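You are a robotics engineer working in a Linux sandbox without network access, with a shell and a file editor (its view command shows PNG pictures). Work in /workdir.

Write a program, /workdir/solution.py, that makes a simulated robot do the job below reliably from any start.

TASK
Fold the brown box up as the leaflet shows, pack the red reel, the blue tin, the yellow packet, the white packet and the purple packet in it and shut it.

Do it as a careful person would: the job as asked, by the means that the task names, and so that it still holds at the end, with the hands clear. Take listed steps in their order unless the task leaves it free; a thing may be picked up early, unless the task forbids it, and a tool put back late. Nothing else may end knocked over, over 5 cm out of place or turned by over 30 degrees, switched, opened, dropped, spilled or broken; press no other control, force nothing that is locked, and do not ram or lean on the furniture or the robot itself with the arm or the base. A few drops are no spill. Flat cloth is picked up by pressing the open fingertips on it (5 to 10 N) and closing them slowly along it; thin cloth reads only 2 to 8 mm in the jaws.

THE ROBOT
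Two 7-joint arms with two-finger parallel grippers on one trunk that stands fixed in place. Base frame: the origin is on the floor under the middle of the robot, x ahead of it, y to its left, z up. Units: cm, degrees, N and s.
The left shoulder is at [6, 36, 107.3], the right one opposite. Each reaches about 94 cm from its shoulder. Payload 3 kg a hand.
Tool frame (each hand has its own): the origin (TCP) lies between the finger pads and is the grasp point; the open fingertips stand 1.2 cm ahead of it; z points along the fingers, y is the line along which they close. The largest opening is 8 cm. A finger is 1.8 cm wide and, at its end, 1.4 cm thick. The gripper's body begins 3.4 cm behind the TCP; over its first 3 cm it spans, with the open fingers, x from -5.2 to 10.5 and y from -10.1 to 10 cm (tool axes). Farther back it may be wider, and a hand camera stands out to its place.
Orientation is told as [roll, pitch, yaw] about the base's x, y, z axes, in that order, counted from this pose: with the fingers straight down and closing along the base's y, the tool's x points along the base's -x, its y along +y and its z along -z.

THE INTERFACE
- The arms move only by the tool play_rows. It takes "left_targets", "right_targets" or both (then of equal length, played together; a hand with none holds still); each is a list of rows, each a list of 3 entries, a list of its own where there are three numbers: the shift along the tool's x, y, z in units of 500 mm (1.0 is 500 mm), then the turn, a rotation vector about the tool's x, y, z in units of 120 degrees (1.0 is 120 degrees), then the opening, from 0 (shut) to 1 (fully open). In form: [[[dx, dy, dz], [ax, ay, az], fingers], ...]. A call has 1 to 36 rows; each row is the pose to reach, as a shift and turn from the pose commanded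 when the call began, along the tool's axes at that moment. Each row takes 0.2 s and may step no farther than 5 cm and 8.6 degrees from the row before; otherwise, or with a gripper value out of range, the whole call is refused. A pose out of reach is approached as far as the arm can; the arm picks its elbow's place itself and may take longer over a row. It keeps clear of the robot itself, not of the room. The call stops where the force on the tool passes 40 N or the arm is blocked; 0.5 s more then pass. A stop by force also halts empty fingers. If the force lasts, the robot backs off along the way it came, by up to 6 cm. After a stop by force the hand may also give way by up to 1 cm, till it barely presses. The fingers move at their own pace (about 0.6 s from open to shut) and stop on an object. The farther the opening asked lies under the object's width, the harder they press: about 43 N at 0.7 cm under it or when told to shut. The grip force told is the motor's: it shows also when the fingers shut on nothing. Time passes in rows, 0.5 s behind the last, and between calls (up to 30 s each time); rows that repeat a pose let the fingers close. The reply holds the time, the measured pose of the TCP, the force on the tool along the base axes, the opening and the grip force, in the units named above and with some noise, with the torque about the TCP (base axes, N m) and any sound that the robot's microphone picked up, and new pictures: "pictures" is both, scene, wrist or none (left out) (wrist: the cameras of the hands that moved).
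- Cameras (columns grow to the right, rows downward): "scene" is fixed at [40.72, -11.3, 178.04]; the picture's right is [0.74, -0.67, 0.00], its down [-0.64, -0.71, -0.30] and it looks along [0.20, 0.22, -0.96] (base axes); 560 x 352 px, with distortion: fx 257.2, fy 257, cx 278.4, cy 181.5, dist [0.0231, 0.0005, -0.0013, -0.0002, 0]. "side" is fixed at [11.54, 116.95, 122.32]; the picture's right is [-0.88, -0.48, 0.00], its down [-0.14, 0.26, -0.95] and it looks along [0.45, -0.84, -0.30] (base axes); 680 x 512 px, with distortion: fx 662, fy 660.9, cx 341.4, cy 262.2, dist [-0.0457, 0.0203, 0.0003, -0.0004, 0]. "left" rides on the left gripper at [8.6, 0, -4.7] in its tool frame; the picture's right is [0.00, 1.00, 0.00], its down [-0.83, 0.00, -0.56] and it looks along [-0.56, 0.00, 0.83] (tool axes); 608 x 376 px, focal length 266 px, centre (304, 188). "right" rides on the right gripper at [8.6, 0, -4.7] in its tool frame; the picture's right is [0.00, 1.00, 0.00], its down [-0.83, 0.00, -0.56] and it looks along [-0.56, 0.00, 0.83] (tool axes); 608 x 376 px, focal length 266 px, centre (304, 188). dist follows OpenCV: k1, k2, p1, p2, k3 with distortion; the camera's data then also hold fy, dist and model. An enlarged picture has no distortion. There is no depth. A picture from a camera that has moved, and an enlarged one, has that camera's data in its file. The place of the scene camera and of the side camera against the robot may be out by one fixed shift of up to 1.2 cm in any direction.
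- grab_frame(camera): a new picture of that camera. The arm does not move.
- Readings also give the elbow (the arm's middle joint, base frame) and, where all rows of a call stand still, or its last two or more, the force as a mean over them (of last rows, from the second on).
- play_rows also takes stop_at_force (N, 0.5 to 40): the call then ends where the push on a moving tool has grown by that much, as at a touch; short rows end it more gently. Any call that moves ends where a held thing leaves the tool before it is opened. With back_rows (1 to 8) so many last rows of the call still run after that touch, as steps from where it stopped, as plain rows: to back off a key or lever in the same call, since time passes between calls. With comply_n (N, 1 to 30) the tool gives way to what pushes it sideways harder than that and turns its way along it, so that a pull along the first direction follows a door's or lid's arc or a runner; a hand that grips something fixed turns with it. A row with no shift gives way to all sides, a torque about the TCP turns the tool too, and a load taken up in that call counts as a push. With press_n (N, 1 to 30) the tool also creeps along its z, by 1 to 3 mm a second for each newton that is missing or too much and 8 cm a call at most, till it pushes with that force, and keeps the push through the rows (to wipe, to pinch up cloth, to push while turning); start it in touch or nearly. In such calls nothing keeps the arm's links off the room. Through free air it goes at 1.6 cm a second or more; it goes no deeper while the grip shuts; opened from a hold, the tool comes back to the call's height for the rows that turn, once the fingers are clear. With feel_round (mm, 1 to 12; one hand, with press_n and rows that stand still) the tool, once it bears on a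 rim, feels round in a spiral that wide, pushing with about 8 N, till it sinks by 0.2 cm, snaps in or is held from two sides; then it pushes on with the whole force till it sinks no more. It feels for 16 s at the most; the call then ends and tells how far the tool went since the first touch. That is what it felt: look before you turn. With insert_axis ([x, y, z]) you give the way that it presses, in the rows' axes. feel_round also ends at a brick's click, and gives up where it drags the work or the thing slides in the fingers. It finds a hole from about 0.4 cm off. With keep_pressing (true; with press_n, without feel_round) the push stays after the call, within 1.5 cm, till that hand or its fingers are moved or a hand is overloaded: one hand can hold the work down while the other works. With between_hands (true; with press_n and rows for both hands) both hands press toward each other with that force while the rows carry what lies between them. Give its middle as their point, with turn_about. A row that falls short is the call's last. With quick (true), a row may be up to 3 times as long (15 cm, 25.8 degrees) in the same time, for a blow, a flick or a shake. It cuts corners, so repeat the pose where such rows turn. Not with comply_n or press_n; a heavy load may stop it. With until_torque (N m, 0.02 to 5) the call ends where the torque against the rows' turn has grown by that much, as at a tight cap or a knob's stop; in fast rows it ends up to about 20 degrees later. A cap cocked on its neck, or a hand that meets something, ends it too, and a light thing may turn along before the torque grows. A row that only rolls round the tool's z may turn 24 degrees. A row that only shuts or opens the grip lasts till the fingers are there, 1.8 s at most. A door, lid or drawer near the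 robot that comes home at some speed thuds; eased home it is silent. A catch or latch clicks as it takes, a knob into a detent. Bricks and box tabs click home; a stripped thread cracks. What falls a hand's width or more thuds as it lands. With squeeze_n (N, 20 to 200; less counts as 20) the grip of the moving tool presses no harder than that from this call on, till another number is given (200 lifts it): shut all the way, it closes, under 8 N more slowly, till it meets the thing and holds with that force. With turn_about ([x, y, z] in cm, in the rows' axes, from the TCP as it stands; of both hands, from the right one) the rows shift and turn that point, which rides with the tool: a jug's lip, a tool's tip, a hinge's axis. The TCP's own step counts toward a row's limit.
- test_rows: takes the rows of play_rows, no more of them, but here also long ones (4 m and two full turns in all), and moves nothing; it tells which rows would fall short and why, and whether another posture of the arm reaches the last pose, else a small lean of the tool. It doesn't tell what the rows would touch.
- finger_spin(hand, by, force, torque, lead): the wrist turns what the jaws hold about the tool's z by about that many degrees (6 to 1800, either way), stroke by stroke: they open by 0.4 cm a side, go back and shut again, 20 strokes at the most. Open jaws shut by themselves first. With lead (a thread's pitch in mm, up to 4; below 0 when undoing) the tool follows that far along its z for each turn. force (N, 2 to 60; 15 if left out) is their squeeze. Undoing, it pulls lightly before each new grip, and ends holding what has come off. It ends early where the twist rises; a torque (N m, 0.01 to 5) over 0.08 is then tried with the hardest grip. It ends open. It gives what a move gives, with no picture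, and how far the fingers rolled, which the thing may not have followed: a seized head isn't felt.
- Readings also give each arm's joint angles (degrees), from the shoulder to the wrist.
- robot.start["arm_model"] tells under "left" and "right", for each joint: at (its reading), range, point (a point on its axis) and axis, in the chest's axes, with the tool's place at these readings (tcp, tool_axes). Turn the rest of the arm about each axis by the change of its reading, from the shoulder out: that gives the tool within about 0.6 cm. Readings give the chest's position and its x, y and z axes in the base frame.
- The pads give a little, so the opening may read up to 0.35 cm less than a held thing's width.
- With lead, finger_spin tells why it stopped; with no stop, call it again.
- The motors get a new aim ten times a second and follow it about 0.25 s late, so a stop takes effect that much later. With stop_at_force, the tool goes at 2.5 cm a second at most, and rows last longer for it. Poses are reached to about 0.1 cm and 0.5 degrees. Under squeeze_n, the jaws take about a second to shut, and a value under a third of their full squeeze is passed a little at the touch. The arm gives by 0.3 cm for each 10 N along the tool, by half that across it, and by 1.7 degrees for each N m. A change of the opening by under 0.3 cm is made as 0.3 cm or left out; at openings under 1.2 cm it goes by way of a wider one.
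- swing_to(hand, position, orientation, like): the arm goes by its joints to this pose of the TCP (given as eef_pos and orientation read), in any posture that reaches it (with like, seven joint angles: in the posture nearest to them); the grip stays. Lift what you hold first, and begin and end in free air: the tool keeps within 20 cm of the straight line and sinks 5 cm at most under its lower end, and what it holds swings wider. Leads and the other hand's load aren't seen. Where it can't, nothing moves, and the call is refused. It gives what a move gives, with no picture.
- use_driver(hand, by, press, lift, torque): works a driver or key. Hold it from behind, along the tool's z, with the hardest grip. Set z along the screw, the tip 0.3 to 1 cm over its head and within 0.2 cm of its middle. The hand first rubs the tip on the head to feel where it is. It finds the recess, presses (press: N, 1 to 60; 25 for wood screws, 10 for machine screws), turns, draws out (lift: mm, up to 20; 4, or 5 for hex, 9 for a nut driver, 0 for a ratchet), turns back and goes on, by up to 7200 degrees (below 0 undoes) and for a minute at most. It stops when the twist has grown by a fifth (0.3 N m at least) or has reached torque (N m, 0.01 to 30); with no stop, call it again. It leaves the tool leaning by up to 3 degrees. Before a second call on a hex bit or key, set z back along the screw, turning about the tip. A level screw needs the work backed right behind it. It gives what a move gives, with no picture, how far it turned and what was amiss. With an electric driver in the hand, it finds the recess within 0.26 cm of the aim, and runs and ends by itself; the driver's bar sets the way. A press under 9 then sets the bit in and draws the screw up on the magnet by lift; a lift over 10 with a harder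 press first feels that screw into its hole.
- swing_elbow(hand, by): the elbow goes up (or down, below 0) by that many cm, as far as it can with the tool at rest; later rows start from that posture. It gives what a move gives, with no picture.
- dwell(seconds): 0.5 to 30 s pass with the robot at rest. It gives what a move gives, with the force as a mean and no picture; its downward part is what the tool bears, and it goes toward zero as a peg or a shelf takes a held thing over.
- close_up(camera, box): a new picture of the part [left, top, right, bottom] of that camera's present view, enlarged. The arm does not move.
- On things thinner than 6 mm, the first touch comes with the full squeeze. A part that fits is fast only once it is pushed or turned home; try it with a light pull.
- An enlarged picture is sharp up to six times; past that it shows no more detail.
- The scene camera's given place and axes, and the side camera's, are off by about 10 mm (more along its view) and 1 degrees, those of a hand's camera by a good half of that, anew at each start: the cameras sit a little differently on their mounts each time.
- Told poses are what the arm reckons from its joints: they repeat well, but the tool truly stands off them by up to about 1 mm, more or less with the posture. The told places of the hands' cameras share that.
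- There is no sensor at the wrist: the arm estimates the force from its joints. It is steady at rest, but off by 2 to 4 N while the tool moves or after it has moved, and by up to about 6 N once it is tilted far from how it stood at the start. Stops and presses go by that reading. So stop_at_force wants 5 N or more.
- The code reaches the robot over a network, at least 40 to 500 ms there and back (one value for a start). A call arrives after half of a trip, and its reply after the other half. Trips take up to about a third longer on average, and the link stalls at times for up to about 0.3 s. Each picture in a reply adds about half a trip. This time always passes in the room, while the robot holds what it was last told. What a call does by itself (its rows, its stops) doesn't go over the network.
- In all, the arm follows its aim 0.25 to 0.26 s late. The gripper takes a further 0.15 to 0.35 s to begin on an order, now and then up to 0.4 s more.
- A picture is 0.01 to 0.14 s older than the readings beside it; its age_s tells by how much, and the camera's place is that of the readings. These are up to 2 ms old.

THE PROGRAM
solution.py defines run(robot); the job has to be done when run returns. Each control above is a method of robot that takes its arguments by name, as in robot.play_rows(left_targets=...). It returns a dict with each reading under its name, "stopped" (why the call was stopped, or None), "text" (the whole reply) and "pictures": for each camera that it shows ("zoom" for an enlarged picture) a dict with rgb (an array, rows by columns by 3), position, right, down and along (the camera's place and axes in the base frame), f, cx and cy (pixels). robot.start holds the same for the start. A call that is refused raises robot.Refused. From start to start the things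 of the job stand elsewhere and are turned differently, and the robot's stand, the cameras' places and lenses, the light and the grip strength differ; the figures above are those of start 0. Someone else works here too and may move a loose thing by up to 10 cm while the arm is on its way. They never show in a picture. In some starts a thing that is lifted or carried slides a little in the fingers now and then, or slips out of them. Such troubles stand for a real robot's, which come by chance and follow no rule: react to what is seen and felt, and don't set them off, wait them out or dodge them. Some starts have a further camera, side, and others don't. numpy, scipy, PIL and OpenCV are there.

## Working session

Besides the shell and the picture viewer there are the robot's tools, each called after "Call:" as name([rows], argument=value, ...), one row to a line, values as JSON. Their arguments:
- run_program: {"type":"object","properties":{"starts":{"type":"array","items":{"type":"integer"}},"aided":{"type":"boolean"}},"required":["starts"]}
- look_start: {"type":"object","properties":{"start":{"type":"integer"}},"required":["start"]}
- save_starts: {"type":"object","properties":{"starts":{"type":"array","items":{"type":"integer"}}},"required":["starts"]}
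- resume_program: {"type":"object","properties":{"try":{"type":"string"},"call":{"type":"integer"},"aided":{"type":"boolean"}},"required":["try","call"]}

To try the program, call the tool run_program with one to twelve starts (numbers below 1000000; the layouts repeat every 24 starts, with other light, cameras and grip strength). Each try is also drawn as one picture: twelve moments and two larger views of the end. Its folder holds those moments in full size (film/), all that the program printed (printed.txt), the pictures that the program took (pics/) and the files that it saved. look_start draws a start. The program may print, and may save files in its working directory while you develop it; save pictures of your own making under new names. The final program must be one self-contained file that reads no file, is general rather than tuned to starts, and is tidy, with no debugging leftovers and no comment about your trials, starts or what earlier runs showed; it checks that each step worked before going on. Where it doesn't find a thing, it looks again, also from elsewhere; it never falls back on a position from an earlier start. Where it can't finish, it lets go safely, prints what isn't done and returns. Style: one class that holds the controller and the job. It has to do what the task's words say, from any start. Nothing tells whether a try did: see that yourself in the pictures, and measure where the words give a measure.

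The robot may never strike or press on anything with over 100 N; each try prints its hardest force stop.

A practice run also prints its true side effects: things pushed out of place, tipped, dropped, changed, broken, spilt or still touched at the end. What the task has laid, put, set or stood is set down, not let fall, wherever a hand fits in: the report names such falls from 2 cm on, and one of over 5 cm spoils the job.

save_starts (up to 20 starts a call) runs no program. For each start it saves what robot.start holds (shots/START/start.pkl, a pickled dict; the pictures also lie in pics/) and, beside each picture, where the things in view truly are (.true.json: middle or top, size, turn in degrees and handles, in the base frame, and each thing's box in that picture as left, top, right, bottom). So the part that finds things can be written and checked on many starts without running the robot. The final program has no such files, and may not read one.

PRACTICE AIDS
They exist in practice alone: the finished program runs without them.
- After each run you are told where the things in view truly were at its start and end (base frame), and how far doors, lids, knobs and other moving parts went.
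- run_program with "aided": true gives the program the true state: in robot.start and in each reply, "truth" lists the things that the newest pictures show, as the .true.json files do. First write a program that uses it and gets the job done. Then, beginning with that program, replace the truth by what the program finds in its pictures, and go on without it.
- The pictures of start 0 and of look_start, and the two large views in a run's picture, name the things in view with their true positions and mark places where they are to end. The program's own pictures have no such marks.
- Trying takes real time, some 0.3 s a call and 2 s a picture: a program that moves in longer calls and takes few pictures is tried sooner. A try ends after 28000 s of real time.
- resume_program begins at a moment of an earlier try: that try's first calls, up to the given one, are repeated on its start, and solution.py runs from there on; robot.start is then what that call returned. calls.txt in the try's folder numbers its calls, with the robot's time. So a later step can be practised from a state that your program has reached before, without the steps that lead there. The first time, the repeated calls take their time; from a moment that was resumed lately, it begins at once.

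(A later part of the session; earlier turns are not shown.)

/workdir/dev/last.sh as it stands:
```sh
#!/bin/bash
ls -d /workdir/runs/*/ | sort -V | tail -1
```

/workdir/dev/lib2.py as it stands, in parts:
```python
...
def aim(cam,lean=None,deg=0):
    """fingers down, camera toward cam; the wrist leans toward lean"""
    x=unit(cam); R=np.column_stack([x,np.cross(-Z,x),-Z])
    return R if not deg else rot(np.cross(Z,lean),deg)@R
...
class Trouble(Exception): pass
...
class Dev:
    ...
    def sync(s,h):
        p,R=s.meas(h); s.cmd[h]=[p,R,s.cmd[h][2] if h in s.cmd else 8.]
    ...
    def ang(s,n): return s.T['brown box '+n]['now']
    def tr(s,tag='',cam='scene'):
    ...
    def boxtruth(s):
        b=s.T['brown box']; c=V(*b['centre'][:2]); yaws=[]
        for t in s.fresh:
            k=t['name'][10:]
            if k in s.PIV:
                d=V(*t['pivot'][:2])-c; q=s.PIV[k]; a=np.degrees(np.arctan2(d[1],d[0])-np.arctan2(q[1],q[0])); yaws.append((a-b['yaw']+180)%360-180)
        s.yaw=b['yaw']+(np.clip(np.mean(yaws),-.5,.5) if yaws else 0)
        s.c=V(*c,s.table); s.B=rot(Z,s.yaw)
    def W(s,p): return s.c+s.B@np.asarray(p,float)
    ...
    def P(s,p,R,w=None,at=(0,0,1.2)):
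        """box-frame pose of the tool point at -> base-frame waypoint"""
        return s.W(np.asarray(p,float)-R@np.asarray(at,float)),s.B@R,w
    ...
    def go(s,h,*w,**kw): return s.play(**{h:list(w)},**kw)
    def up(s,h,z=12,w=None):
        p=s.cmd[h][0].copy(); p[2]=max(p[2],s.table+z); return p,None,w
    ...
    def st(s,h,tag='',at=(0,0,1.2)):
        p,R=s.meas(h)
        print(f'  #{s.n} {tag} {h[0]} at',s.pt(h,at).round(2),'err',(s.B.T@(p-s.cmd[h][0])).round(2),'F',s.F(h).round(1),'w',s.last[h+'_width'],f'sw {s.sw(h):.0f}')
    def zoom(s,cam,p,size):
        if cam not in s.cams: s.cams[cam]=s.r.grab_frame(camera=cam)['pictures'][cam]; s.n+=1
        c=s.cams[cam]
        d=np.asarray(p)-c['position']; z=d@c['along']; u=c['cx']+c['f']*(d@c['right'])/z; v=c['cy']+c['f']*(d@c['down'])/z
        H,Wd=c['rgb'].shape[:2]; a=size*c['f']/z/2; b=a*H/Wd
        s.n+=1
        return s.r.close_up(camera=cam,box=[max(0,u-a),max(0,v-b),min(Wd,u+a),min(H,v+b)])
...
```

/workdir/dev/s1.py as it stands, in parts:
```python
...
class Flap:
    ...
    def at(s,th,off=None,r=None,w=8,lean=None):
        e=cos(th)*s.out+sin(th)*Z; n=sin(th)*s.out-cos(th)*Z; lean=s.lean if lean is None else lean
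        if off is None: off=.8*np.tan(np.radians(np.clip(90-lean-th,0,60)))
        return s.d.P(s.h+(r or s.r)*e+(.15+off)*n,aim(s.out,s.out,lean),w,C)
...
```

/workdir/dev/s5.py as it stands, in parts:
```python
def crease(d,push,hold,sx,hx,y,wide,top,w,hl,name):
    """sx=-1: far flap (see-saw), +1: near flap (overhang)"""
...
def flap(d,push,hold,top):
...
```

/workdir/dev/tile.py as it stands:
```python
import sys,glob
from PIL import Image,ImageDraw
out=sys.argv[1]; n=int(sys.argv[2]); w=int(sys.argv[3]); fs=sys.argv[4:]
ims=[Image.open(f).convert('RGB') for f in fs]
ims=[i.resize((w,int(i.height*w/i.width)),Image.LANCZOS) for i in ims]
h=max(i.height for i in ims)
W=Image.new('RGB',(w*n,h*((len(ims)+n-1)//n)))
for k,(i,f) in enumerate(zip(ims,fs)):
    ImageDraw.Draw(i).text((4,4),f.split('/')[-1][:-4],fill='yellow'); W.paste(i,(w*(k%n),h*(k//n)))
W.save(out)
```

Call:
resume_program(try="029_start18", call=170, aided=true)

```text
start 18: the program ran to its end; ended at 294 s after 14 calls; force stops 0; side effects: parcel front is still touched; parcel inner is still touched; picture: runs/030_start18/film.png
truly, at the start (base frame, cm): brown box middle [62.7, -2.3, 74.1], turned 174.0 degrees; red reel middle [55.1, 31.9, 74.9], turned 101.0 degrees; brown box inside top [62.7, -2.5, 74.3], turned 174.0 degrees; blue tin middle [82.2, 17.5, 74.9], turned 138.0 degrees; yellow packet middle [85.5, 4.7, 74.9], turned -98.0 degrees; white packet middle [63.6, -46.1, 74.8], turned -78.0 degrees; purple packet middle [74.8, -43.0, 74.9], turned 38.0 degrees; brown box lid middle [60.4, -24.3, 74.1], turned to 0.0 degrees (shut 90.0, open 0.0); brown box inner wall middle [64.5, 14.8, 74.1], turned to -0.0 degrees (shut 90.0, open 0.0); brown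 box wall top middle [64.2, 11.9, 74.1], turned to -0.0 degrees (shut 90.0, open 0.0); brown box front wall middle [63.8, 9.0, 74.1], turned to -0.0 degrees (shut 90.0, open 0.0); brown box lid flap middle [59.3, -34.6, 74.1], turned to 0.0 degrees (shut 90.0, open 0.0); brown box right front ear middle [51.1, 10.2, 74.1], turned to -0.0 degrees (shut 90.0, open 0.0); brown box back wall middle [61.5, -13.6, 74.1], turned to -0.0 degrees (shut 90.0, open 0.0); brown box right lid wing middle [48.7, -23.5, 74.1], turned to 0.0 degrees (shut 90.0, open 0.0); brown box left lid wing middle [72.1, -25.9, 74.1], turned to 0.0 degrees (shut 90.0, open 0.0)
truly, at the end (base frame, cm): brown box middle [51.2, 7.3, 80.4], turned -180.0 degrees; red reel middle [55.1, 31.9, 74.9], turned 101.0 degrees; blue tin middle [82.2, 17.5, 74.9], turned 138.0 degrees; yellow packet middle [85.5, 4.7, 74.9], turned -98.0 degrees; white packet middle [63.6, -46.1, 74.8], turned -78.0 degrees; purple packet middle [74.8, -43.0, 74.9], turned 38.0 degrees; brown box inner wall middle [51.2, 13.0, 85.8], turned to 102.0 degrees (shut 90.0, open 0.0); brown box front wall middle [51.2, 15.2, 85.2], turned to 87.4 degrees (shut 90.0, open 0.0); brown box wall top middle [51.2, 14.4, 88.0], turned to 40.9 degrees (shut 90.0, open 0.0); brown box right front ear middle [43.9, 14.7, 85.2], turned to 89.3 degrees (shut 90.0, open 0.0); brown box left front ear middle [58.6, 14.7, 85.2], turned to 89.3 degrees (shut 90.0, open 0.0); brown box lid middle [51.2, -14.4, 76.1], turned to 1.3 degrees (shut 90.0, open 0.0); brown box right side middle [40.9, 6.7, 83.0], turned to 87.3 degrees (shut 90.0, open 0.0); brown box lid flap middle [51.2, -24.6, 74.5], turned to 0.0 degrees (shut 90.0, open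 0.0); brown box left side middle [61.5, 6.7, 83.0], turned to 87.3 degrees (shut 90.0, open 0.0); brown box right lid wing middle [39.5, -14.7, 76.1], turned to 0.0 degrees (shut 90.0, open 0.0)
truly, parts that move: brown box lid turns from 90 (shut) to 0 (open) degrees: 0 at the start, -1 to 1.3 on the way, 1.3 at the end; brown box inner wall turns from 90 (shut) to 0 (open) degrees: -0 at the start, -0 to 122.1 on the way, 102 at the end; brown box wall top turns from 90 (shut) to 0 (open) degrees: -0 at the start, -0 to 57.2 on the way, 40.9 at the end; brown box front wall turns from 90 (shut) to 0 (open) degrees: -0 at the start, -0 to 95.4 on the way, 87.4 at the end; brown box lid flap turns from 90 (shut) to 0 (open) degrees: 0 at the start, 0 to 0 on the way, 0 at the end; brown box right front ear turns from 90 (shut) to 0 (open) degrees: -0 at the start, -0 to 122.3 on the way, 89.3 at the end; brown box back wall turns from 90 (shut) to 0 (open) degrees: -0 at the start, -0 to -0 on the way, -0 at the end; brown box right lid wing turns from 90 (shut) to 0 (open) degrees: 0 at the start, 0 to 0 on the way, 0 at the end
```

```bash
cd /workdir && D=$(sh dev/last.sh); cat $D/log.txt; python3 dev/tile.py dev/t.png 3 450 $D/pics/*zoom.png
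```

```text
#1 start: [51.0, 5.6, 74.2] -180.0 0 FrWa=90 InWa=106 lFrEa=91 lSi=86 rFrEa=91 rSi=86 WaTo=46
  #2  l at [-0.06 -8.11  2.61] err [-0.06 -0.01  0.21] F [-1.4 -1.4  6.2] w 1.56 sw 2
#3 : [51.2, 5.7, 74.1] -180.0 0 InWa=118 lFrEa=90 rFrEa=90 WaTo=49
  #4 ! stopped in row 1 (left hand): the held thing left the tool; the commanded pose is now the measured one
  #6 pinch l at [-0.05 -8.35  2.36] err [-0.05 -0.03  0.06] F [0.9 0.4 1.8] w 0.89 sw 1
#7 : [51.2, 5.6, 74.2] -180.0 0 InWa=122 lSi=88 rSi=88 WaTo=57
]
right_elbow: [26.0, -45.1, 131.5]
left joints allow a turn about the tool's z of: [280.0, -140.0]
chest position: [0.01, -0.0, 107.28]
chest axes: [[1.0, 0.0, 0.0], [0.0, 1.0, 0.0], [0.0, 0.0, 1.0]]
#10 free: [51.2, 7.3, 80.4] -180.0 14 FrWa=87 InWa=102 Li=1 WaTo=41
TROUBLE not latched
  #12  l at [ 0.17 -6.59 10.89] err [-0.06  0.03  0.09] F [-0.6 -0.5 -0.7] w 3.02 sw 1
  #12  r at [ 0.28 23.9   9.36] err [ 0.01 -0.01  0.  ] F [ 0.9 -0.9 -0.4] w 7.82 sw 30
#13 trouble: [51.2, 7.3, 80.4] -180.0 14 
```

View /workdir/dev/t.png

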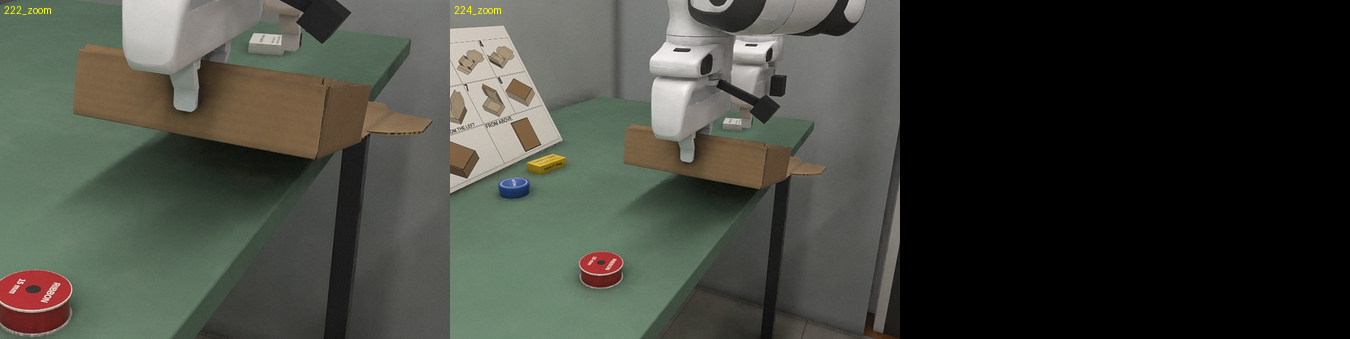

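```bash
cd /workdir && cat > dev/e15.py <<'E'
def main(d):
    R0=aim(X); push='left'
    d.go(push,d.P((0,-7.9,2.0),R0,1.9),step=.3,hold=2); d.st(push); d.tr()
    for z,w in((1.4,1.5),(.9,1.5),(.4,1.5)):
        d.go(push,d.P((0,-8.1,z),R0,w),step=.3,hold=2); d.st(push,z); d.tr()
    d.go(push,d.P((0,-8.3,.4),R0,1.15),step=.3,hold=3); d.st(push); d.tr()
    d.go(push,(None,None,0),hold=5); d.st(push,'pinch'); d.tr(); d.zoom('side',d.W([0,-8,4]),25)
    d.go(push,d.P((0,-8.3,0.1),R0,0),step=.3,hold=3); d.st(push); d.tr()
    d.r.dwell(seconds=3); d.n+=1
    d.go(push,(None,None,3),hold=4); d.tr('open')
    if d.ang('wall top')+d.ang('inner wall')<172: raise Trouble('not latched')
    d.go(push,d.up(push)); d.tr('free'); d.zoom('side',d.W([0,0,4]),40); d.boxtruth()
    crease(d,'right','left',-1,9.7,23.8,4.5,115,4,-1,'left lid wing')
    crease(d,'left','right',1,9.7,23.8,4.5,115,4,0,'right lid wing')
    flap(d,'right','left',125)
E
sed -i 's/"left joints",/XX/; s/l.startswith((.t:.,/l.startswith(("t:",/' dev/lib2.py
cat dev/lib2.py dev/s1.py dev/s5.py dev/e15.py > solution.py; python3 -c "import ast;ast.parse(open('/workdir/solution.py').read())"
```

```text
(no output)
```

Call:
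resume_program(try="029_start18", call=170, aided=true)

```text
start 18: the program ran to its end; ended at 304 s after 23 calls; force stops 0; side effects: parcel inner is still touched; parcel roll is still touched; picture: runs/031_start18/film.png
truly, at the start (base frame, cm): brown box middle [62.7, -2.3, 74.1], turned 174.0 degrees; red reel middle [55.1, 31.9, 74.9], turned 101.0 degrees; brown box inside top [62.7, -2.5, 74.3], turned 174.0 degrees; blue tin middle [82.2, 17.5, 74.9], turned 138.0 degrees; yellow packet middle [85.5, 4.7, 74.9], turned -98.0 degrees; white packet middle [63.6, -46.1, 74.8], turned -78.0 degrees; purple packet middle [74.8, -43.0, 74.9], turned 38.0 degrees; brown box lid middle [60.4, -24.3, 74.1], turned to 0.0 degrees (shut 90.0, open 0.0); brown box inner wall middle [64.5, 14.8, 74.1], turned to -0.0 degrees (shut 90.0, open 0.0); brown box wall top middle [64.2, 11.9, 74.1], turned to -0.0 degrees (shut 90.0, open 0.0); brown box front wall middle [63.8, 9.0, 74.1], turned to -0.0 degrees (shut 90.0, open 0.0); brown box lid flap middle [59.3, -34.6, 74.1], turned to 0.0 degrees (shut 90.0, open 0.0); brown box right front ear middle [51.1, 10.2, 74.1], turned to -0.0 degrees (shut 90.0, open 0.0); brown box back wall middle [61.5, -13.6, 74.1], turned to -0.0 degrees (shut 90.0, open 0.0); brown box right lid wing middle [48.7, -23.5, 74.1], turned to 0.0 degrees (shut 90.0, open 0.0); brown box left lid wing middle [72.1, -25.9, 74.1], turned to 0.0 degrees (shut 90.0, open 0.0)
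truly, at the end (base frame, cm): brown box middle [51.2, 6.0, 74.1], turned -180.0 degrees; red reel middle [55.1, 31.9, 74.9], turned 101.0 degrees; brown box inside top [51.2, 5.8, 74.3], turned -180.0 degrees; blue tin middle [82.2, 17.5, 74.9], turned 138.0 degrees; yellow packet middle [85.5, 4.7, 74.9], turned -98.0 degrees; white packet middle [63.6, -46.1, 74.8], turned -78.0 degrees; purple packet middle [74.8, -43.0, 74.9], turned 38.0 degrees; brown box front wall middle [51.2, 14.7, 76.8], turned to 89.0 degrees (shut 90.0, open 0.0); brown box inner wall middle [51.2, 13.3, 77.5], turned to 108.2 degrees (shut 90.0, open 0.0); brown box wall top middle [51.2, 14.5, 79.7], turned to 51.0 degrees (shut 90.0, open 0.0); brown box lid middle [51.3, -16.1, 74.2], turned to -1.0 degrees (shut 90.0, open 0.0); brown box right side middle [41.0, 6.0, 76.8], turned to 87.5 degrees (shut 90.0, open 0.0); brown box left side middle [61.5, 6.0, 76.8], turned to 87.5 degrees (shut 90.0, open 0.0); brown box lid flap middle [51.3, -26.5, 74.2], turned to 0.0 degrees (shut 90.0, open 0.0); brown box back wall middle [51.3, -5.3, 74.2], turned to 0.8 degrees (shut 90.0, open 0.0); brown box right lid wing middle [39.5, -16.5, 74.2], turned to 0.0 degrees (shut 90.0, open 0.0)
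truly, parts that move: brown box lid turns from 90 (shut) to 0 (open) degrees: 0 at the start, -1.9 to 0 on the way, -1 at the end; brown box inner wall turns from 90 (shut) to 0 (open) degrees: -0 at the start, -0 to 120.4 on the way, 108.2 at the end; brown box wall top turns from 90 (shut) to 0 (open) degrees: -0 at the start, -0 to 60.6 on the way, 51 at the end; brown box front wall turns from 90 (shut) to 0 (open) degrees: -0 at the start, -0 to 90.5 on the way, 89 at the end; brown box lid flap turns from 90 (shut) to 0 (open) degrees: 0 at the start, 0 to 0 on the way, 0 at the end; brown box right front ear turns from 90 (shut) to 0 (open) degrees: -0 at the start, -0 to 90.7 on the way, 89.5 at the end; brown box back wall turns from 90 (shut) to 0 (open) degrees: -0 at the start, -0.3 to 0.9 on the way, 0.8 at the end; brown box right lid wing turns from 90 (shut) to 0 (open) degrees: 0 at the start, 0 to 0 on the way, 0 at the end
```

```bash
cd /workdir && D=$(sh dev/last.sh); cat $D/log.txt; python3 dev/tile.py dev/t.png 3 450 $D/pics/*zoom.png
```

```text
#1 start: [51.0, 5.6, 74.2] -180.0 0 FrWa=90 InWa=106 lSi=86 rFrEa=91 rSi=86 WaTo=46
  #2  l at [-0.06 -7.82  2.3 ] err [-0.06  0.07  0.3 ] F [ 1.6 -2.1  8.6] w 1.97 sw 2
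#3 : [51.1, 5.6, 74.1] -180.0 0 InWa=113 rFrEa=90 WaTo=50
  #4 ! stopped in row 4 (left hand): the held thing left the tool; the commanded pose is now the measured one
  #5 1.4 l at [-0.01 -8.09  1.48] err [-0.01  0.01  0.08] F [0.4 0.2 5.1] w 1.54 sw 2
#6 : [51.0, 5.7, 74.1] 180.0 0 InWa=120 lSi=88 Li=-1 rSi=88
  #7 0.9 l at [-0.06 -8.11  1.39] err [-0.05 -0.01  0.49] F [ 1.8 -0.3 12.5] w 1.56 sw 1
#8 : [51.0, 5.7, 74.1] 180.0 0 
  #9 0.4 l at [-0.1  -8.08  1.36] err [-0.09  0.02  0.96] F [ 5.6 -1.7 25.7] w 1.58 sw 1
#10 : [51.1, 5.7, 74.1] 180.0 0 InWa=118 WaTo=53
  #11  l at [-0.16 -8.29  1.36] err [-0.15  0.01  0.96] F [ 5.3 -1.8 22.3] w 1.32 sw 1
#12 : [51.1, 5.6, 74.5] -180.0 2 WaTo=58
  #13 pinch l at [-0.2  -8.21  1.3 ] err [-0.19  0.09  0.9 ] F [ 2.5 -0.5 23. ] w 0.89 sw 1
#14 : [51.2, 5.5, 74.2] -180.0 0 InWa=120 WaTo=60
  #17  l at [-0.21 -8.21  1.29] err [-0.2   0.09  1.19] F [ 5.6 -1.3 30.3] w 0.91 sw 1
#18 : [51.2, 5.5, 74.2] -180.0 0 
#21 open: [51.2, 6.0, 74.1] -180.0 0 FrWa=89 InWa=108 WaTo=51
TROUBLE not latched
  #21  l at [-0.24 -8.18  1.4 ] err [-0.23  0.12  1.3 ] F [ 0.9 -0.6  4.2] w 3.0 sw 1
  #21  r at [ 0.13 22.21  9.36] err [0. 0. 0.] F [ 0.8 -0.7 -0.3] w 7.82 sw 30
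#22 trouble: [51.2, 6.0, 74.1] -180.0 0 
```

View /workdir/dev/t.png

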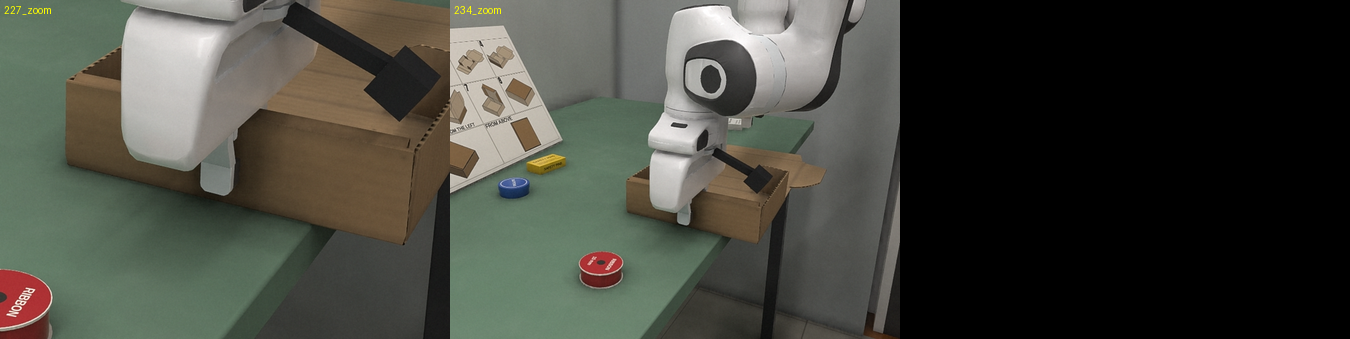

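```bash
cd /workdir && python3 - <<'E'
s=open('dev/e15.py').read()
a=s.index("    for z,w in"); b=s.index("    d.go(push,(None,None,3),hold=4)")
s=s[:a]+"""    d.go(push,d.P((0,-7.8,1.4),R0,2.1),step=.3,hold=2); d.st(push); d.tr()
    def pr(dy,w,hold=5):
        d.go(push,(d.cmd[push][0]+d.B@Y*dy,None,w),step=.15,hold=hold,press_n=29); d.st(push,(dy,w)); d.tr()
    pr(0,2.1); pr(0,2.8); pr(.3,2.8); pr(0,2.0); pr(.3,2.0); pr(0,1.5); pr(.3,1.5); pr(0,0,8); pr(.3,0)
    d.zoom('side',d.W([8,-8,4]),14)
"""+s[b:]
s=s.replace("d.go(push,d.up(push)); d.tr('free')","d.sync(push); d.go(push,d.up(push)); d.sync(push); d.tr('free')")
open('dev/e15.py','w').write(s)
E
cat dev/lib2.py dev/s1.py dev/s5.py dev/e15.py > solution.py; python3 -c "import ast;ast.parse(open('/workdir/solution.py').read())"
```

```text
(no output)
```

Call:
resume_program(try="029_start18", call=170, aided=true)

```text
start 18: the program ran to its end; ended at 311 s after 29 calls; force stops 0; side effects: parcel inner is still touched; parcel roll is still touched; picture: runs/032_start18/film.png
truly, at the start (base frame, cm): brown box middle [62.7, -2.3, 74.1], turned 174.0 degrees; red reel middle [55.1, 31.9, 74.9], turned 101.0 degrees; brown box inside top [62.7, -2.5, 74.3], turned 174.0 degrees; blue tin middle [82.2, 17.5, 74.9], turned 138.0 degrees; yellow packet middle [85.5, 4.7, 74.9], turned -98.0 degrees; white packet middle [63.6, -46.1, 74.8], turned -78.0 degrees; purple packet middle [74.8, -43.0, 74.9], turned 38.0 degrees; brown box lid middle [60.4, -24.3, 74.1], turned to 0.0 degrees (shut 90.0, open 0.0); brown box inner wall middle [64.5, 14.8, 74.1], turned to -0.0 degrees (shut 90.0, open 0.0); brown box wall top middle [64.2, 11.9, 74.1], turned to -0.0 degrees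 (shut 90.0, open 0.0); brown box front wall middle [63.8, 9.0, 74.1], turned to -0.0 degrees (shut 90.0, open 0.0); brown box lid flap middle [59.3, -34.6, 74.1], turned to 0.0 degrees (shut 90.0, open 0.0); brown box right front ear middle [51.1, 10.2, 74.1], turned to -0.0 degrees (shut 90.0, open 0.0); brown box back wall middle [61.5, -13.6, 74.1], turned to -0.0 degrees (shut 90.0, open 0.0); brown box right lid wing middle [48.7, -23.5, 74.1], turned to 0.0 degrees (shut 90.0, open 0.0); brown box left lid wing middle [72.1, -25.9, 74.1], turned to 0.0 degrees (shut 90.0, open 0.0)
truly, at the end (base frame, cm): brown box middle [51.3, 4.7, 74.1], turned -180.0 degrees; red reel middle [55.1, 31.9, 74.9], turned 101.0 degrees; brown box inside top [51.3, 4.6, 74.3], turned -180.0 degrees; blue tin middle [82.2, 17.5, 74.9], turned 138.0 degrees; yellow packet middle [85.5, 4.7, 74.9], turned -98.0 degrees; white packet middle [63.6, -46.1, 74.8], turned -78.0 degrees; purple packet middle [74.8, -43.0, 74.9], turned 38.0 degrees; brown box inner wall middle [51.3, 11.8, 77.4], turned to 88.9 degrees (shut 90.0, open 0.0); brown box front wall middle [51.3, 13.5, 76.8], turned to 88.3 degrees (shut 90.0, open 0.0); brown box wall top middle [51.3, 13.2, 79.6], turned to 68.0 degrees (shut 90.0, open 0.0); brown box lid middle [51.4, -17.4, 74.2], turned to -1.0 degrees (shut 90.0, open 0.0); brown box right side middle [41.1, 4.7, 76.8], turned to 88.0 degrees (shut 90.0, open 0.0); brown box left side middle [61.6, 4.8, 76.8], turned to 88.0 degrees (shut 90.0, open 0.0); brown box back wall middle [51.4, -6.6, 74.2], turned to 0.8 degrees (shut 90.0, open 0.0); brown box lid flap middle [51.4, -27.7, 74.2], turned to 0.0 degrees (shut 90.0, open 0.0); brown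 box right lid wing middle [39.7, -17.8, 74.2], turned to 0.0 degrees (shut 90.0, open 0.0)
truly, parts that move: brown box lid turns from 90 (shut) to 0 (open) degrees: 0 at the start, -1.1 to 0 on the way, -1 at the end; brown box inner wall turns from 90 (shut) to 0 (open) degrees: -0 at the start, -0 to 118.1 on the way, 88.9 at the end; brown box wall top turns from 90 (shut) to 0 (open) degrees: -0 at the start, -0 to 90.4 on the way, 68 at the end; brown box front wall turns from 90 (shut) to 0 (open) degrees: -0 at the start, -0 to 90.5 on the way, 88.3 at the end; brown box lid flap turns from 90 (shut) to 0 (open) degrees: 0 at the start, 0 to 0 on the way, 0 at the end; brown box right front ear turns from 90 (shut) to 0 (open) degrees: -0 at the start, -0 to 90.7 on the way, 89.4 at the end; brown box back wall turns from 90 (shut) to 0 (open) degrees: -0 at the start, -0 to 0.9 on the way, 0.8 at the end; brown box right lid wing turns from 90 (shut) to 0 (open) degrees: 0 at the start, 0 to 0 on the way, 0 at the end
```

```bash
cd /workdir && D=$(sh dev/last.sh); cut -c1-200 $D/log.txt; python3 dev/tile.py dev/t.png 3 450 $D/pics/*zoom.png
```

```text
#1 start: [51.0, 5.6, 74.2] -180.0 0 FrWa=90 InWa=106 lSi=86 rFrEa=91 rSi=86 WaTo=46
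  #2  l at [-0.06 -7.87  2.25] err [-0.06  0.02  0.25] F [ 1.5 -0.9  8.9] w 1.97 sw 2
#3 : [51.1, 5.6, 74.1] -180.0 0 InWa=113 rFrEa=90 WaTo=49
  #4  l at [-0.02 -7.77  1.43] err [-0.02  0.03  0.03] F [2.  0.3 4.1] w 2.06 sw 2
#5 : [51.1, 5.6, 74.1] -180.0 0 InWa=118 Li=-1 WaTo=46
  #6 (0, 2.1) l at [-0.07 -7.74  1.38] err [0. 0. 0.] F [ 9.3 -1.  30.3] w 2.14 sw 1
#7 : [51.1, 5.6, 74.1] -180.0 0 InWa=113 lSi=88 rSi=88 WaTo=52
  #8 (0, 2.8) l at [-0.09 -7.51  0.99] err [0. 0. 0.] F [ 7.3  2.7 25. ] w 2.83 sw 1
#9 : [51.1, 5.6, 74.2] -180.0 0 InWa=70 lSi=89 rSi=89 WaTo=89
  #10 (0.3, 2.8) l at [-0.1  -7.44  0.99] err [0. 0. 0.] F [ 7.6 -4.3 28.7] w 2.83 sw 1
#11 : [51.1, 5.6, 74.1] -180.0 0 InWa=69
  #12 (0, 2.0) l at [-0.14 -7.47  1.  ] err [0. 0. 0.] F [ 7.9 -4.2 27. ] w 2.4 sw 1
#13 : [51.2, 5.4, 74.1] -180.0 0 FrWa=89 InWa=72 WaTo=90
  #14 (0.3, 2.0) l at [-0.26 -7.31  1.03] err [0. 0. 0.] F [ 6. -6. 26.] w 2.35 sw 2
#15 : [51.3, 5.2, 74.1] -180.0 0 InWa=74 WaTo=89
  #16 (0, 1.5) l at [-0.28 -7.3   1.04] err [0. 0. 0.] F [ 5.4 -6.2 30.9] w 2.26 sw 2
#17 : [51.3, 5.2, 74.1] -180.0 0 InWa=76 WaTo=88
  #18 (0.3, 1.5) l at [-0.3  -7.01  1.07] err [0. 0. 0.] F [ 0.6 -6.3 27.1] w 2.16 sw 1
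#19 : [51.4, 4.8, 74.1] -180.0 0 InWa=80 WaTo=85
  #20 (0, 0) l at [-0.31 -6.97  1.09] err [0. 0. 0.] F [ 1.8 -6.6 33.7] w 2.09 sw 2
#21 : [51.4, 4.8, 74.1] -180.0 0 InWa=82 WaTo=84
  #22 (0.3, 0) l at [-0.34 -6.66  1.12] err [0. 0. 0.] F [-0.2 -6.5 30.6] w 1.94 sw 2
#23 : [51.4, 4.4, 74.1] -179.0 0 InWa=86 WaTo=81
#27 open: [51.3, 4.7, 74.1] -180.0 0 InWa=89 lSi=88 rSi=88 WaTo=68
TROUBLE not latched
  #27  l at [-0.3  -6.66  1.29] err [ 0.04 -0.01  0.17] F [-0.9 -0.9  2.9] w 3.02 sw 2
  #27  r at [ 0.13 22.21  9.36] err [0. 0. 0.] F [ 0.9 -0.7 -0.7] w 7.82 sw 30
#28 trouble: [51.3, 4.7, 74.1] -180.0 0 
```

View /workdir/dev/t.png

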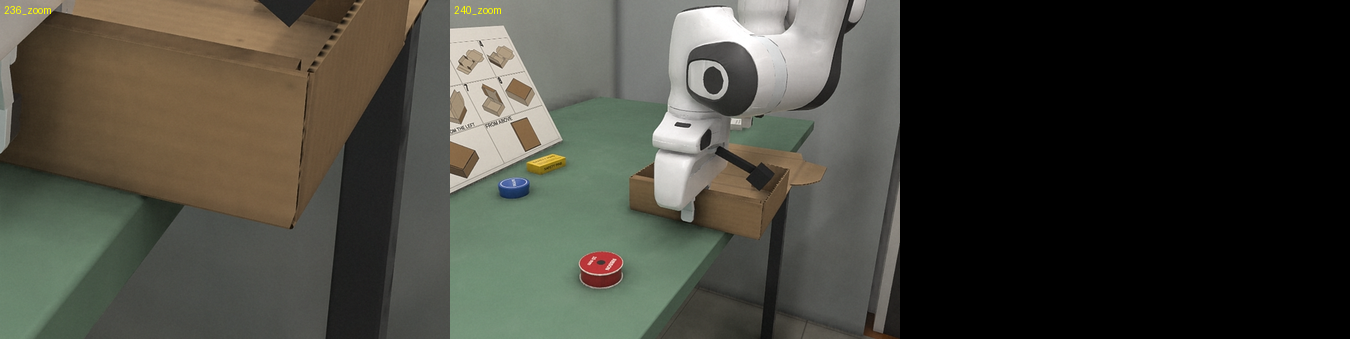

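```bash
cd /workdir && python3 - <<'E'
s=open('dev/e15.py').read()
a=s.index("    pr(0,2.1)"); b=s.index("    d.zoom('side',d.W([8,-8,4]),14)")
s=s[:a]+"""    pr(0,2.8,8); d.r.dwell(seconds=3); d.n+=1
    d.go(push,d.P((0,-7.5,1.7),R0,2.8),step=.3,hold=1); d.st(push); d.tr(); d.sync(push)
    for w in(2.0,1.4,0):
        d.go(push,d.P((0,-8.8+max(w,.97)/2,1.7),R0,w),step=.2,hold=4); d.st(push,w); d.tr()
    d.go(push,d.P((0,-8.32,1.0),R0,0),step=.2,hold=3); d.st(push,'down'); d.tr()
    pr(0,0,8)
"""+s[b:]
open('dev/e15.py','w').write(s)
E
cat dev/lib2.py dev/s1.py dev/s5.py dev/e15.py > solution.py; python3 -c "import ast;ast.parse(open('/workdir/solution.py').read())"
```

```text
(no output)
```

Call:
resume_program(try="029_start18", call=170, aided=true)

```text
start 18: the program ran to its end; ended at 311 s after 27 calls; force stops 0; side effects: parcel front is still touched; parcel inner is still touched; picture: runs/033_start18/film.png
truly, at the start (base frame, cm): brown box middle [62.7, -2.3, 74.1], turned 174.0 degrees; red reel middle [55.1, 31.9, 74.9], turned 101.0 degrees; brown box inside top [62.7, -2.5, 74.3], turned 174.0 degrees; blue tin middle [82.2, 17.5, 74.9], turned 138.0 degrees; yellow packet middle [85.5, 4.7, 74.9], turned -98.0 degrees; white packet middle [63.6, -46.1, 74.8], turned -78.0 degrees; purple packet middle [74.8, -43.0, 74.9], turned 38.0 degrees; brown box lid middle [60.4, -24.3, 74.1], turned to 0.0 degrees (shut 90.0, open 0.0); brown box inner wall middle [64.5, 14.8, 74.1], turned to -0.0 degrees (shut 90.0, open 0.0); brown box wall top middle [64.2, 11.9, 74.1], turned to -0.0 degrees (shut 90.0, open 0.0); brown box front wall middle [63.8, 9.0, 74.1], turned to -0.0 degrees (shut 90.0, open 0.0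); brown box lid flap middle [59.3, -34.6, 74.1], turned to 0.0 degrees (shut 90.0, open 0.0); brown box right front ear middle [51.1, 10.2, 74.1], turned to -0.0 degrees (shut 90.0, open 0.0); brown box back wall middle [61.5, -13.6, 74.1], turned to -0.0 degrees (shut 90.0, open 0.0); brown box right lid wing middle [48.7, -23.5, 74.1], turned to 0.0 degrees (shut 90.0, open 0.0); brown box left lid wing middle [72.1, -25.9, 74.1], turned to 0.0 degrees (shut 90.0, open 0.0)
truly, at the end (base frame, cm): brown box middle [51.2, 6.5, 74.1], turned -180.0 degrees; red reel middle [55.1, 31.9, 74.9], turned 101.0 degrees; brown box inside top [51.2, 6.3, 74.3], turned -180.0 degrees; blue tin middle [82.2, 17.5, 74.9], turned 138.0 degrees; yellow packet middle [85.5, 4.7, 74.9], turned -98.0 degrees; white packet middle [63.6, -46.1, 74.8], turned -78.0 degrees; purple packet middle [74.8, -43.0, 74.9], turned 38.0 degrees; brown box inner wall middle [51.2, 13.5, 77.4], turned to 87.3 degrees (shut 90.0, open 0.0); brown box front wall middle [51.2, 15.2, 76.8], turned to 88.0 degrees (shut 90.0, open 0.0); brown box wall top middle [51.2, 15.0, 79.6], turned to 67.0 degrees (shut 90.0, open 0.0); brown box lid middle [51.2, -15.7, 74.2], turned to -1.0 degrees (shut 90.0, open 0.0); brown box right side middle [41.0, 6.5, 76.8], turned to 88.1 degrees (shut 90.0, open 0.0); brown box left side middle [61.5, 6.5, 76.8], turned to 88.1 degrees (shut 90.0, open 0.0); brown box lid flap middle [51.2, -26.0, 74.2], turned to 0.0 degrees (shut 90.0, open 0.0); brown box right lid wing middle [39.5, -16.0, 74.2], turned to 0.0 degrees (shut 90.0, open 0.0); brown box back wall middle [51.2, -4.9, 74.2], turned to 0.8 degrees (shut 90.0, open 0.0)
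truly, parts that move: brown box lid turns from 90 (shut) to 0 (open) degrees: 0 at the start, -1 to 0 on the way, -1 at the end; brown box inner wall turns from 90 (shut) to 0 (open) degrees: -0 at the start, -0 to 116.9 on the way, 87.3 at the end; brown box wall top turns from 90 (shut) to 0 (open) degrees: -0 at the start, -0 to 90.1 on the way, 67 at the end; brown box front wall turns from 90 (shut) to 0 (open) degrees: -0 at the start, -0 to 90.3 on the way, 88 at the end; brown box lid flap turns from 90 (shut) to 0 (open) degrees: 0 at the start, 0 to 0 on the way, 0 at the end; brown box right front ear turns from 90 (shut) to 0 (open) degrees: -0 at the start, -0 to 90.7 on the way, 89.4 at the end; brown box back wall turns from 90 (shut) to 0 (open) degrees: -0 at the start, -0 to 1.9 on the way, 0.8 at the end; brown box right lid wing turns from 90 (shut) to 0 (open) degrees: 0 at the start, 0 to 0 on the way, 0 at the end
```

```bash
cd /workdir && D=$(sh dev/last.sh); tail -n +6 $D/log.txt | cut -c1-200; python3 dev/tile.py dev/t.png 3 450 $D/pics/*zoom.png
```

```text
  #6 (0, 2.8) l at [-0.06 -7.53  1.  ] err [0. 0. 0.] F [ 8.1  2.5 27.3] w 2.81 sw 1
#7 : [51.1, 5.6, 74.2] -180.0 0 InWa=69 lSi=89 rSi=89 WaTo=90
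  #9  l at [-0.03 -7.64  1.02] err [-0.03 -0.14 -0.68] F [1.3 1.8 9.5] w 2.83 sw 2
#10 : [51.1, 5.6, 74.1] -180.0 0 FrWa=89 InWa=70
  #11 ! stopped in row 6 (left hand): the held thing left the tool; the commanded pose is now the measured one
  #12 2.0 l at [-0.05 -7.78  1.67] err [-0.05  0.02 -0.03] F [-0.3 -1.2  2.1] w 1.97 sw 2
#13 : [51.2, 5.5, 74.4] -180.0 2 BaWa=2 InWa=89 WaTo=78
  #14 1.4 l at [-0.   -8.12  1.68] err [-0.   -0.01 -0.02] F [1.1 0.1 1.1] w 1.44 sw 1
#15 : [51.1, 5.5, 74.1] -180.0 0 BaWa=1 FrWa=90 InWa=109 WaTo=70
  #16 0 l at [-0.02 -8.27  1.66] err [-0.02  0.05 -0.04] F [ 0.7 -0.   1.1] w 0.91 sw 1
#17 : [51.1, 5.5, 74.2] -180.0 0 InWa=111 lSi=88 rSi=88
  #18 down l at [-0.06 -8.32  1.64] err [-0.06  0.    0.64] F [ 3.3 -1.2 15.2] w 0.91 sw 1
#19 : [51.2, 5.5, 74.1] -180.0 0 
  #20 (0, 0) l at [-0.07 -8.3   1.64] err [0. 0. 0.] F [ 8.6 -3.5 30.1] w 0.91 sw 1
#21 : [51.2, 5.5, 74.1] -180.0 0 
#25 open: [51.2, 6.5, 74.1] -180.0 0 FrWa=88 InWa=87 WaTo=67
TROUBLE not latched
  #25  l at [-0.08 -8.3   1.66] err [-0.01  0.    0.02] F [-0.6  0.8  2.3] w 3.02 sw 1
  #25  r at [ 0.13 22.21  9.36] err [0. 0. 0.] F [ 0.8 -0.9 -0.5] w 7.82 sw 30
#26 trouble: [51.2, 6.5, 74.1] -180.0 0 
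```

View /workdir/dev/t.png

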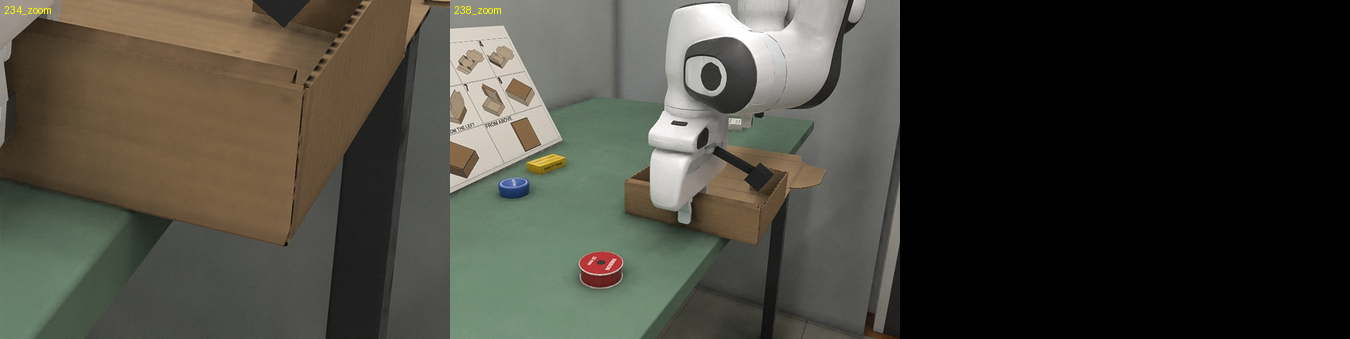

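```bash
cd /workdir && python3 - <<'E'
s=open('dev/e15.py').read()
a=s.index("    pr(0,2.8,8)"); b=s.index("    d.zoom('side',d.W([8,-8,4]),14)")
s=s[:a]+"""    def at(y,z,w,hold=3):
        d.go(push,d.P((0,y,z),R0,w),step=.25,hold=hold); d.st(push,(y,z,w)); d.tr()
    at(-7.7,.2,2.8); at(-7.5,-.1,2.8)
    d.r.dwell(seconds=3); d.n+=1
    at(-7.5,1.7,2.8); at(-7.8,1.7,2.0); at(-8.1,1.7,1.4); at(-8.1,.8,1.4); at(-8.1,.2,1.4); at(-8.0,-.2,1.4); at(-8.3,-.2,0,6)
"""+s[b:]
open('dev/e15.py','w').write(s)
E
cat dev/lib2.py dev/s1.py dev/s5.py dev/e15.py > solution.py; python3 -c "import ast;ast.parse(open('/workdir/solution.py').read())"
```

```text
(no output)
```

Call:
resume_program(try="029_start18", call=170, aided=true)

```text
start 18: the program ran to its end; ended at 399 s after 71 calls; force stops 0; side effects: none; picture: runs/034_start18/film.png
truly, at the start (base frame, cm): brown box middle [62.7, -2.3, 74.1], turned 174.0 degrees; red reel middle [55.1, 31.9, 74.9], turned 101.0 degrees; brown box inside top [62.7, -2.5, 74.3], turned 174.0 degrees; blue tin middle [82.2, 17.5, 74.9], turned 138.0 degrees; yellow packet middle [85.5, 4.7, 74.9], turned -98.0 degrees; white packet middle [63.6, -46.1, 74.8], turned -78.0 degrees; purple packet middle [74.8, -43.0, 74.9], turned 38.0 degrees; brown box lid middle [60.4, -24.3, 74.1], turned to 0.0 degrees (shut 90.0, open 0.0); brown box inner wall middle [64.5, 14.8, 74.1], turned to -0.0 degrees (shut 90.0, open 0.0); brown box wall top middle [64.2, 11.9, 74.1], turned to -0.0 degrees (shut 90.0, open 0.0); brown box front wall middle [63.8, 9.0, 74.1], turned to -0.0 degrees (shut 90.0, open 0.0); brown box lid flap middle [59.3, -34.6, 74.1], turned to 0.0 degrees (shut 90.0, open 0.0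); brown box right front ear middle [51.1, 10.2, 74.1], turned to -0.0 degrees (shut 90.0, open 0.0); brown box back wall middle [61.5, -13.6, 74.1], turned to -0.0 degrees (shut 90.0, open 0.0); brown box right lid wing middle [48.7, -23.5, 74.1], turned to 0.0 degrees (shut 90.0, open 0.0); brown box left lid wing middle [72.1, -25.9, 74.1], turned to 0.0 degrees (shut 90.0, open 0.0)
truly, at the end (base frame, cm): brown box middle [51.0, 5.4, 74.1], turned 179.0 degrees; red reel middle [55.1, 31.9, 74.9], turned 101.0 degrees; brown box inside top [51.0, 5.2, 74.3], turned 179.0 degrees; blue tin middle [82.2, 17.5, 74.9], turned 138.0 degrees; yellow packet middle [85.5, 4.7, 74.9], turned -98.0 degrees; white packet middle [63.6, -46.1, 74.8], turned -78.0 degrees; purple packet middle [74.8, -43.0, 74.9], turned 38.0 degrees; brown box lid middle [50.7, -16.7, 74.2], turned to -0.0 degrees (shut 90.0, open 0.0); brown box lid flap middle [50.6, -25.5, 76.3], turned to 72.1 degrees (shut 90.0, open 0.0); brown box left lid wing middle [61.5, -17.2, 75.9], turned to 58.3 degrees (shut 90.0, open 0.0); brown box right lid wing middle [40.1, -16.9, 76.0], turned to 62.7 degrees (shut 90.0, open 0.0); brown box back wall middle [50.9, -5.9, 74.2], turned to 0.0 degrees (shut 90.0, open 0.0); brown box left back ear middle [58.2, -3.4, 76.9], turned to 82.9 degrees (shut 90.0, open 0.0); brown box right back ear middle [43.6, -3.2, 76.9], turned to 82.5 degrees (shut 90.0, open 0.0); brown box left side middle [61.2, 5.3, 76.8], turned to 88.4 degrees (shut 90.0, open 0.0); brown box right side middle [40.8, 5.5, 76.8], turned to 88.4 degrees (shut 90.0, open 0.0)
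truly, parts that move: brown box lid turns from 90 (shut) to 0 (open) degrees: 0 at the start, -1 to 0 on the way, -0 at the end; brown box inner wall turns from 90 (shut) to 0 (open) degrees: -0 at the start, -0 to 117.7 on the way, 107.8 at the end; brown box wall top turns from 90 (shut) to 0 (open) degrees: -0 at the start, -0 to 89.4 on the way, 71.1 at the end; brown box front wall turns from 90 (shut) to 0 (open) degrees: -0 at the start, -0 to 90.5 on the way, 89.8 at the end; brown box lid flap turns from 90 (shut) to 0 (open) degrees: 0 at the start, 0 to 125.8 on the way, 72.1 at the end; brown box right front ear turns from 90 (shut) to 0 (open) degrees: -0 at the start, -0 to 90.7 on the way, 89.7 at the end; brown box back wall turns from 90 (shut) to 0 (open) degrees: -0 at the start, -0 to 1.7 on the way, 0 at the end; brown box right lid wing turns from 90 (shut) to 0 (open) degrees: 0 at the start, 0 to 110.1 on the way, 62.7 at the end
```

```bash
cd /workdir && D=$(sh dev/last.sh); tail -n +6 $D/log.txt | cut -c1-200; python3 dev/tile.py dev/t.png 3 450 $D/pics/*zoom.png
```

```text
  #6 (-7.7, 0.2, 2.8) l at [-0.09 -7.5   1.23] err [-0.08  0.2   1.03] F [ 6.1  0.2 26. ] w 2.9 sw 1
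#7 : [51.1, 5.6, 74.1] -180.0 0 InWa=88 lSi=88 rFrEa=90 rSi=88 WaTo=69
  #8 (-7.5, -0.1, 2.8) l at [-0.11 -7.43  1.01] err [-0.1   0.07  1.11] F [ 7.1 -2.2 28.4] w 2.88 sw 1
#9 : [51.1, 5.6, 74.1] -180.0 0 InWa=68 lSi=89 rSi=89 WaTo=89
  #11 (-7.5, 1.7, 2.8) l at [ 0.04 -7.5   1.66] err [ 0.04 -0.   -0.04] F [-0.8  0.5  1.7] w 2.74 sw 2
#12 : [51.0, 5.6, 74.4] -180.0 1 BaWa=2 FrWa=88 InWa=86 lSi=88 rFrEa=90 rSi=88 WaTo=73
  #13 (-7.8, 1.7, 2.0) l at [-0.   -7.81  1.66] err [ 0.   -0.01 -0.04] F [1.  1.3 1.9] w 1.87 sw 2
#14 : [51.1, 5.5, 74.3] -180.0 1 InWa=96
  #15 (-8.1, 1.7, 1.4) l at [-0.01 -8.08  1.68] err [-0.01  0.02 -0.02] F [-0.5  2.2  1.7] w 1.42 sw 2
#16 : [51.1, 5.5, 74.2] -180.0 0 FrWa=89 InWa=104 Li=-1 WaTo=69
  #17 (-8.1, 0.8, 1.4) l at [-0.09 -8.09  1.22] err [-0.08  0.01  0.42] F [ 0.6 -0.9 11.4] w 1.44 sw 1
#18 : [51.1, 5.6, 74.1] -180.0 0 WaTo=71
  #19 (-8.1, 0.2, 1.4) l at [-0.1  -8.08  1.22] err [-0.09  0.02  1.02] F [ 6.4 -3.7 26.6] w 1.44 sw 1
#20 : [51.1, 5.6, 74.1] -180.0 0 InWa=103
  #21 (-8.0, -0.2, 1.4) l at [-0.12 -8.05  1.21] err [-0.11 -0.06  1.41] F [ 9.7 -7.7 36.6] w 1.46 sw 1
#22 : [51.1, 5.5, 74.1] -180.0 0 
  #23 (-8.3, -0.2, 0) l at [-0.16 -8.23  1.21] err [-0.15  0.07  1.41] F [ 6.  -1.8 31.7] w 1.13 sw 1
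#24 : [51.1, 5.5, 74.2] -180.0 0 BaWa=1 InWa=107 WaTo=70
#28 open: [51.2, 5.5, 74.1] -180.0 0 WaTo=71
#30 free: [51.2, 5.5, 74.1] -180.0 0 
  #33 elbow left [ 47.1  31.4  12.4 108.1  -9.4  41.4  64.9] -> [ 16.  43.  47. 106. -41.  50.  84.] got [16.2, 42.6, 47.1, 106.0, -40.3, 49.6, 83.4] sw 30 in 1.9s None
#36 seesaw: [50.9, 5.5, 75.4] 180.0 14 lBaEa=83 lLiWi=1 rBaEa=82
#40 rest on finger: [50.9, 5.5, 74.5] 179.0 4 
  #41  l at [-1.08 23.96  0.34] err [-0.07  0.16  0.94] F [ 3.5 -5.6 20.2] w 4.03 sw 32
#42 held: [50.9, 5.4, 74.2] 179.0 0 lLiWi=16 Li=0
  #43 115 r at [-8.44 23.74  3.75] err [-0.17 -0.06  0.19] F [-4.1  0.6 -0.3] w 4.13 sw 45
  #43  l at [-1.08 23.96  0.34] err [-0.07  0.16  0.94] F [ 3.3 -5.4 20.1] w 4.03 sw 32
#44 : [50.9, 5.4, 74.2] 179.0 0 lLiWi=102
#48 off: [50.9, 5.5, 74.1] 179.0 0 lLiWi=58
  #50 elbow left [ 68.   26.   -0.2 119.  -61.6  37.  119. ] -> [ 54.  27.  15. 117. -62.  43. 114.] got [67.9, 26.0, -0.1, 119.0, -61.7, 36.9, 119.0] sw -0 in 0.9s None
  #52  r at [ 0.01 23.81  0.3 ] err [0.01 0.01 0.9 ] F [ 5.4  4.1 24.9] w 4.1 sw 30
#53 held: [50.9, 5.5, 74.2] 179.0 0 
  #54 115 l at [ 8.43 23.95  3.81] err [0.15 0.16 0.25] F [3.4 1.  1.1] w 4.03 sw -27
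  #54  r at [-0.04 23.79  0.3 ] err [-0.04 -0.01  0.9 ] F [ 3.6  3.  24.4] w 4.1 sw 30
#55 : [50.9, 5.5, 74.2] 179.0 0 rLiWi=110
#59 off: [50.9, 5.5, 74.1] 179.0 0 rLiWi=63
  #61 elbow left [107.5  34.8 -43.1 121.7 -28.1  21.8  97.1] -> [ 44.  29.  23. 115. -67.  45. 114.] got [59.1, 26.9, 7.4, 117.6, -64.9, 38.5, 118.4] sw 3 in 2.2s None
  #64  l at [-1.09 23.7   0.34] err [-0.09  0.2   0.94] F [ 3.7 -5.3 18.3] w 7.85 sw 23
  #65 hands 0.3 apart in row 29 of 31
  #65 125 r at [ 7.28 28.28  3.37] err [-0.02  0.06  0.07] F [-1.1  2.8  1.6] w 0.0 sw 39
  #65  l at [-1.09 23.7   0.34] err [-0.09  0.2   0.94] F [ 3.6 -4.9 18.2] w 7.85 sw 23
#66 : [51.0, 5.4, 74.2] 179.0 0 LiFl=126
  #68 hands 0.7 apart in row 0 of 9
#70 off: [51.0, 5.4, 74.1] 179.0 0 LiFl=72
```

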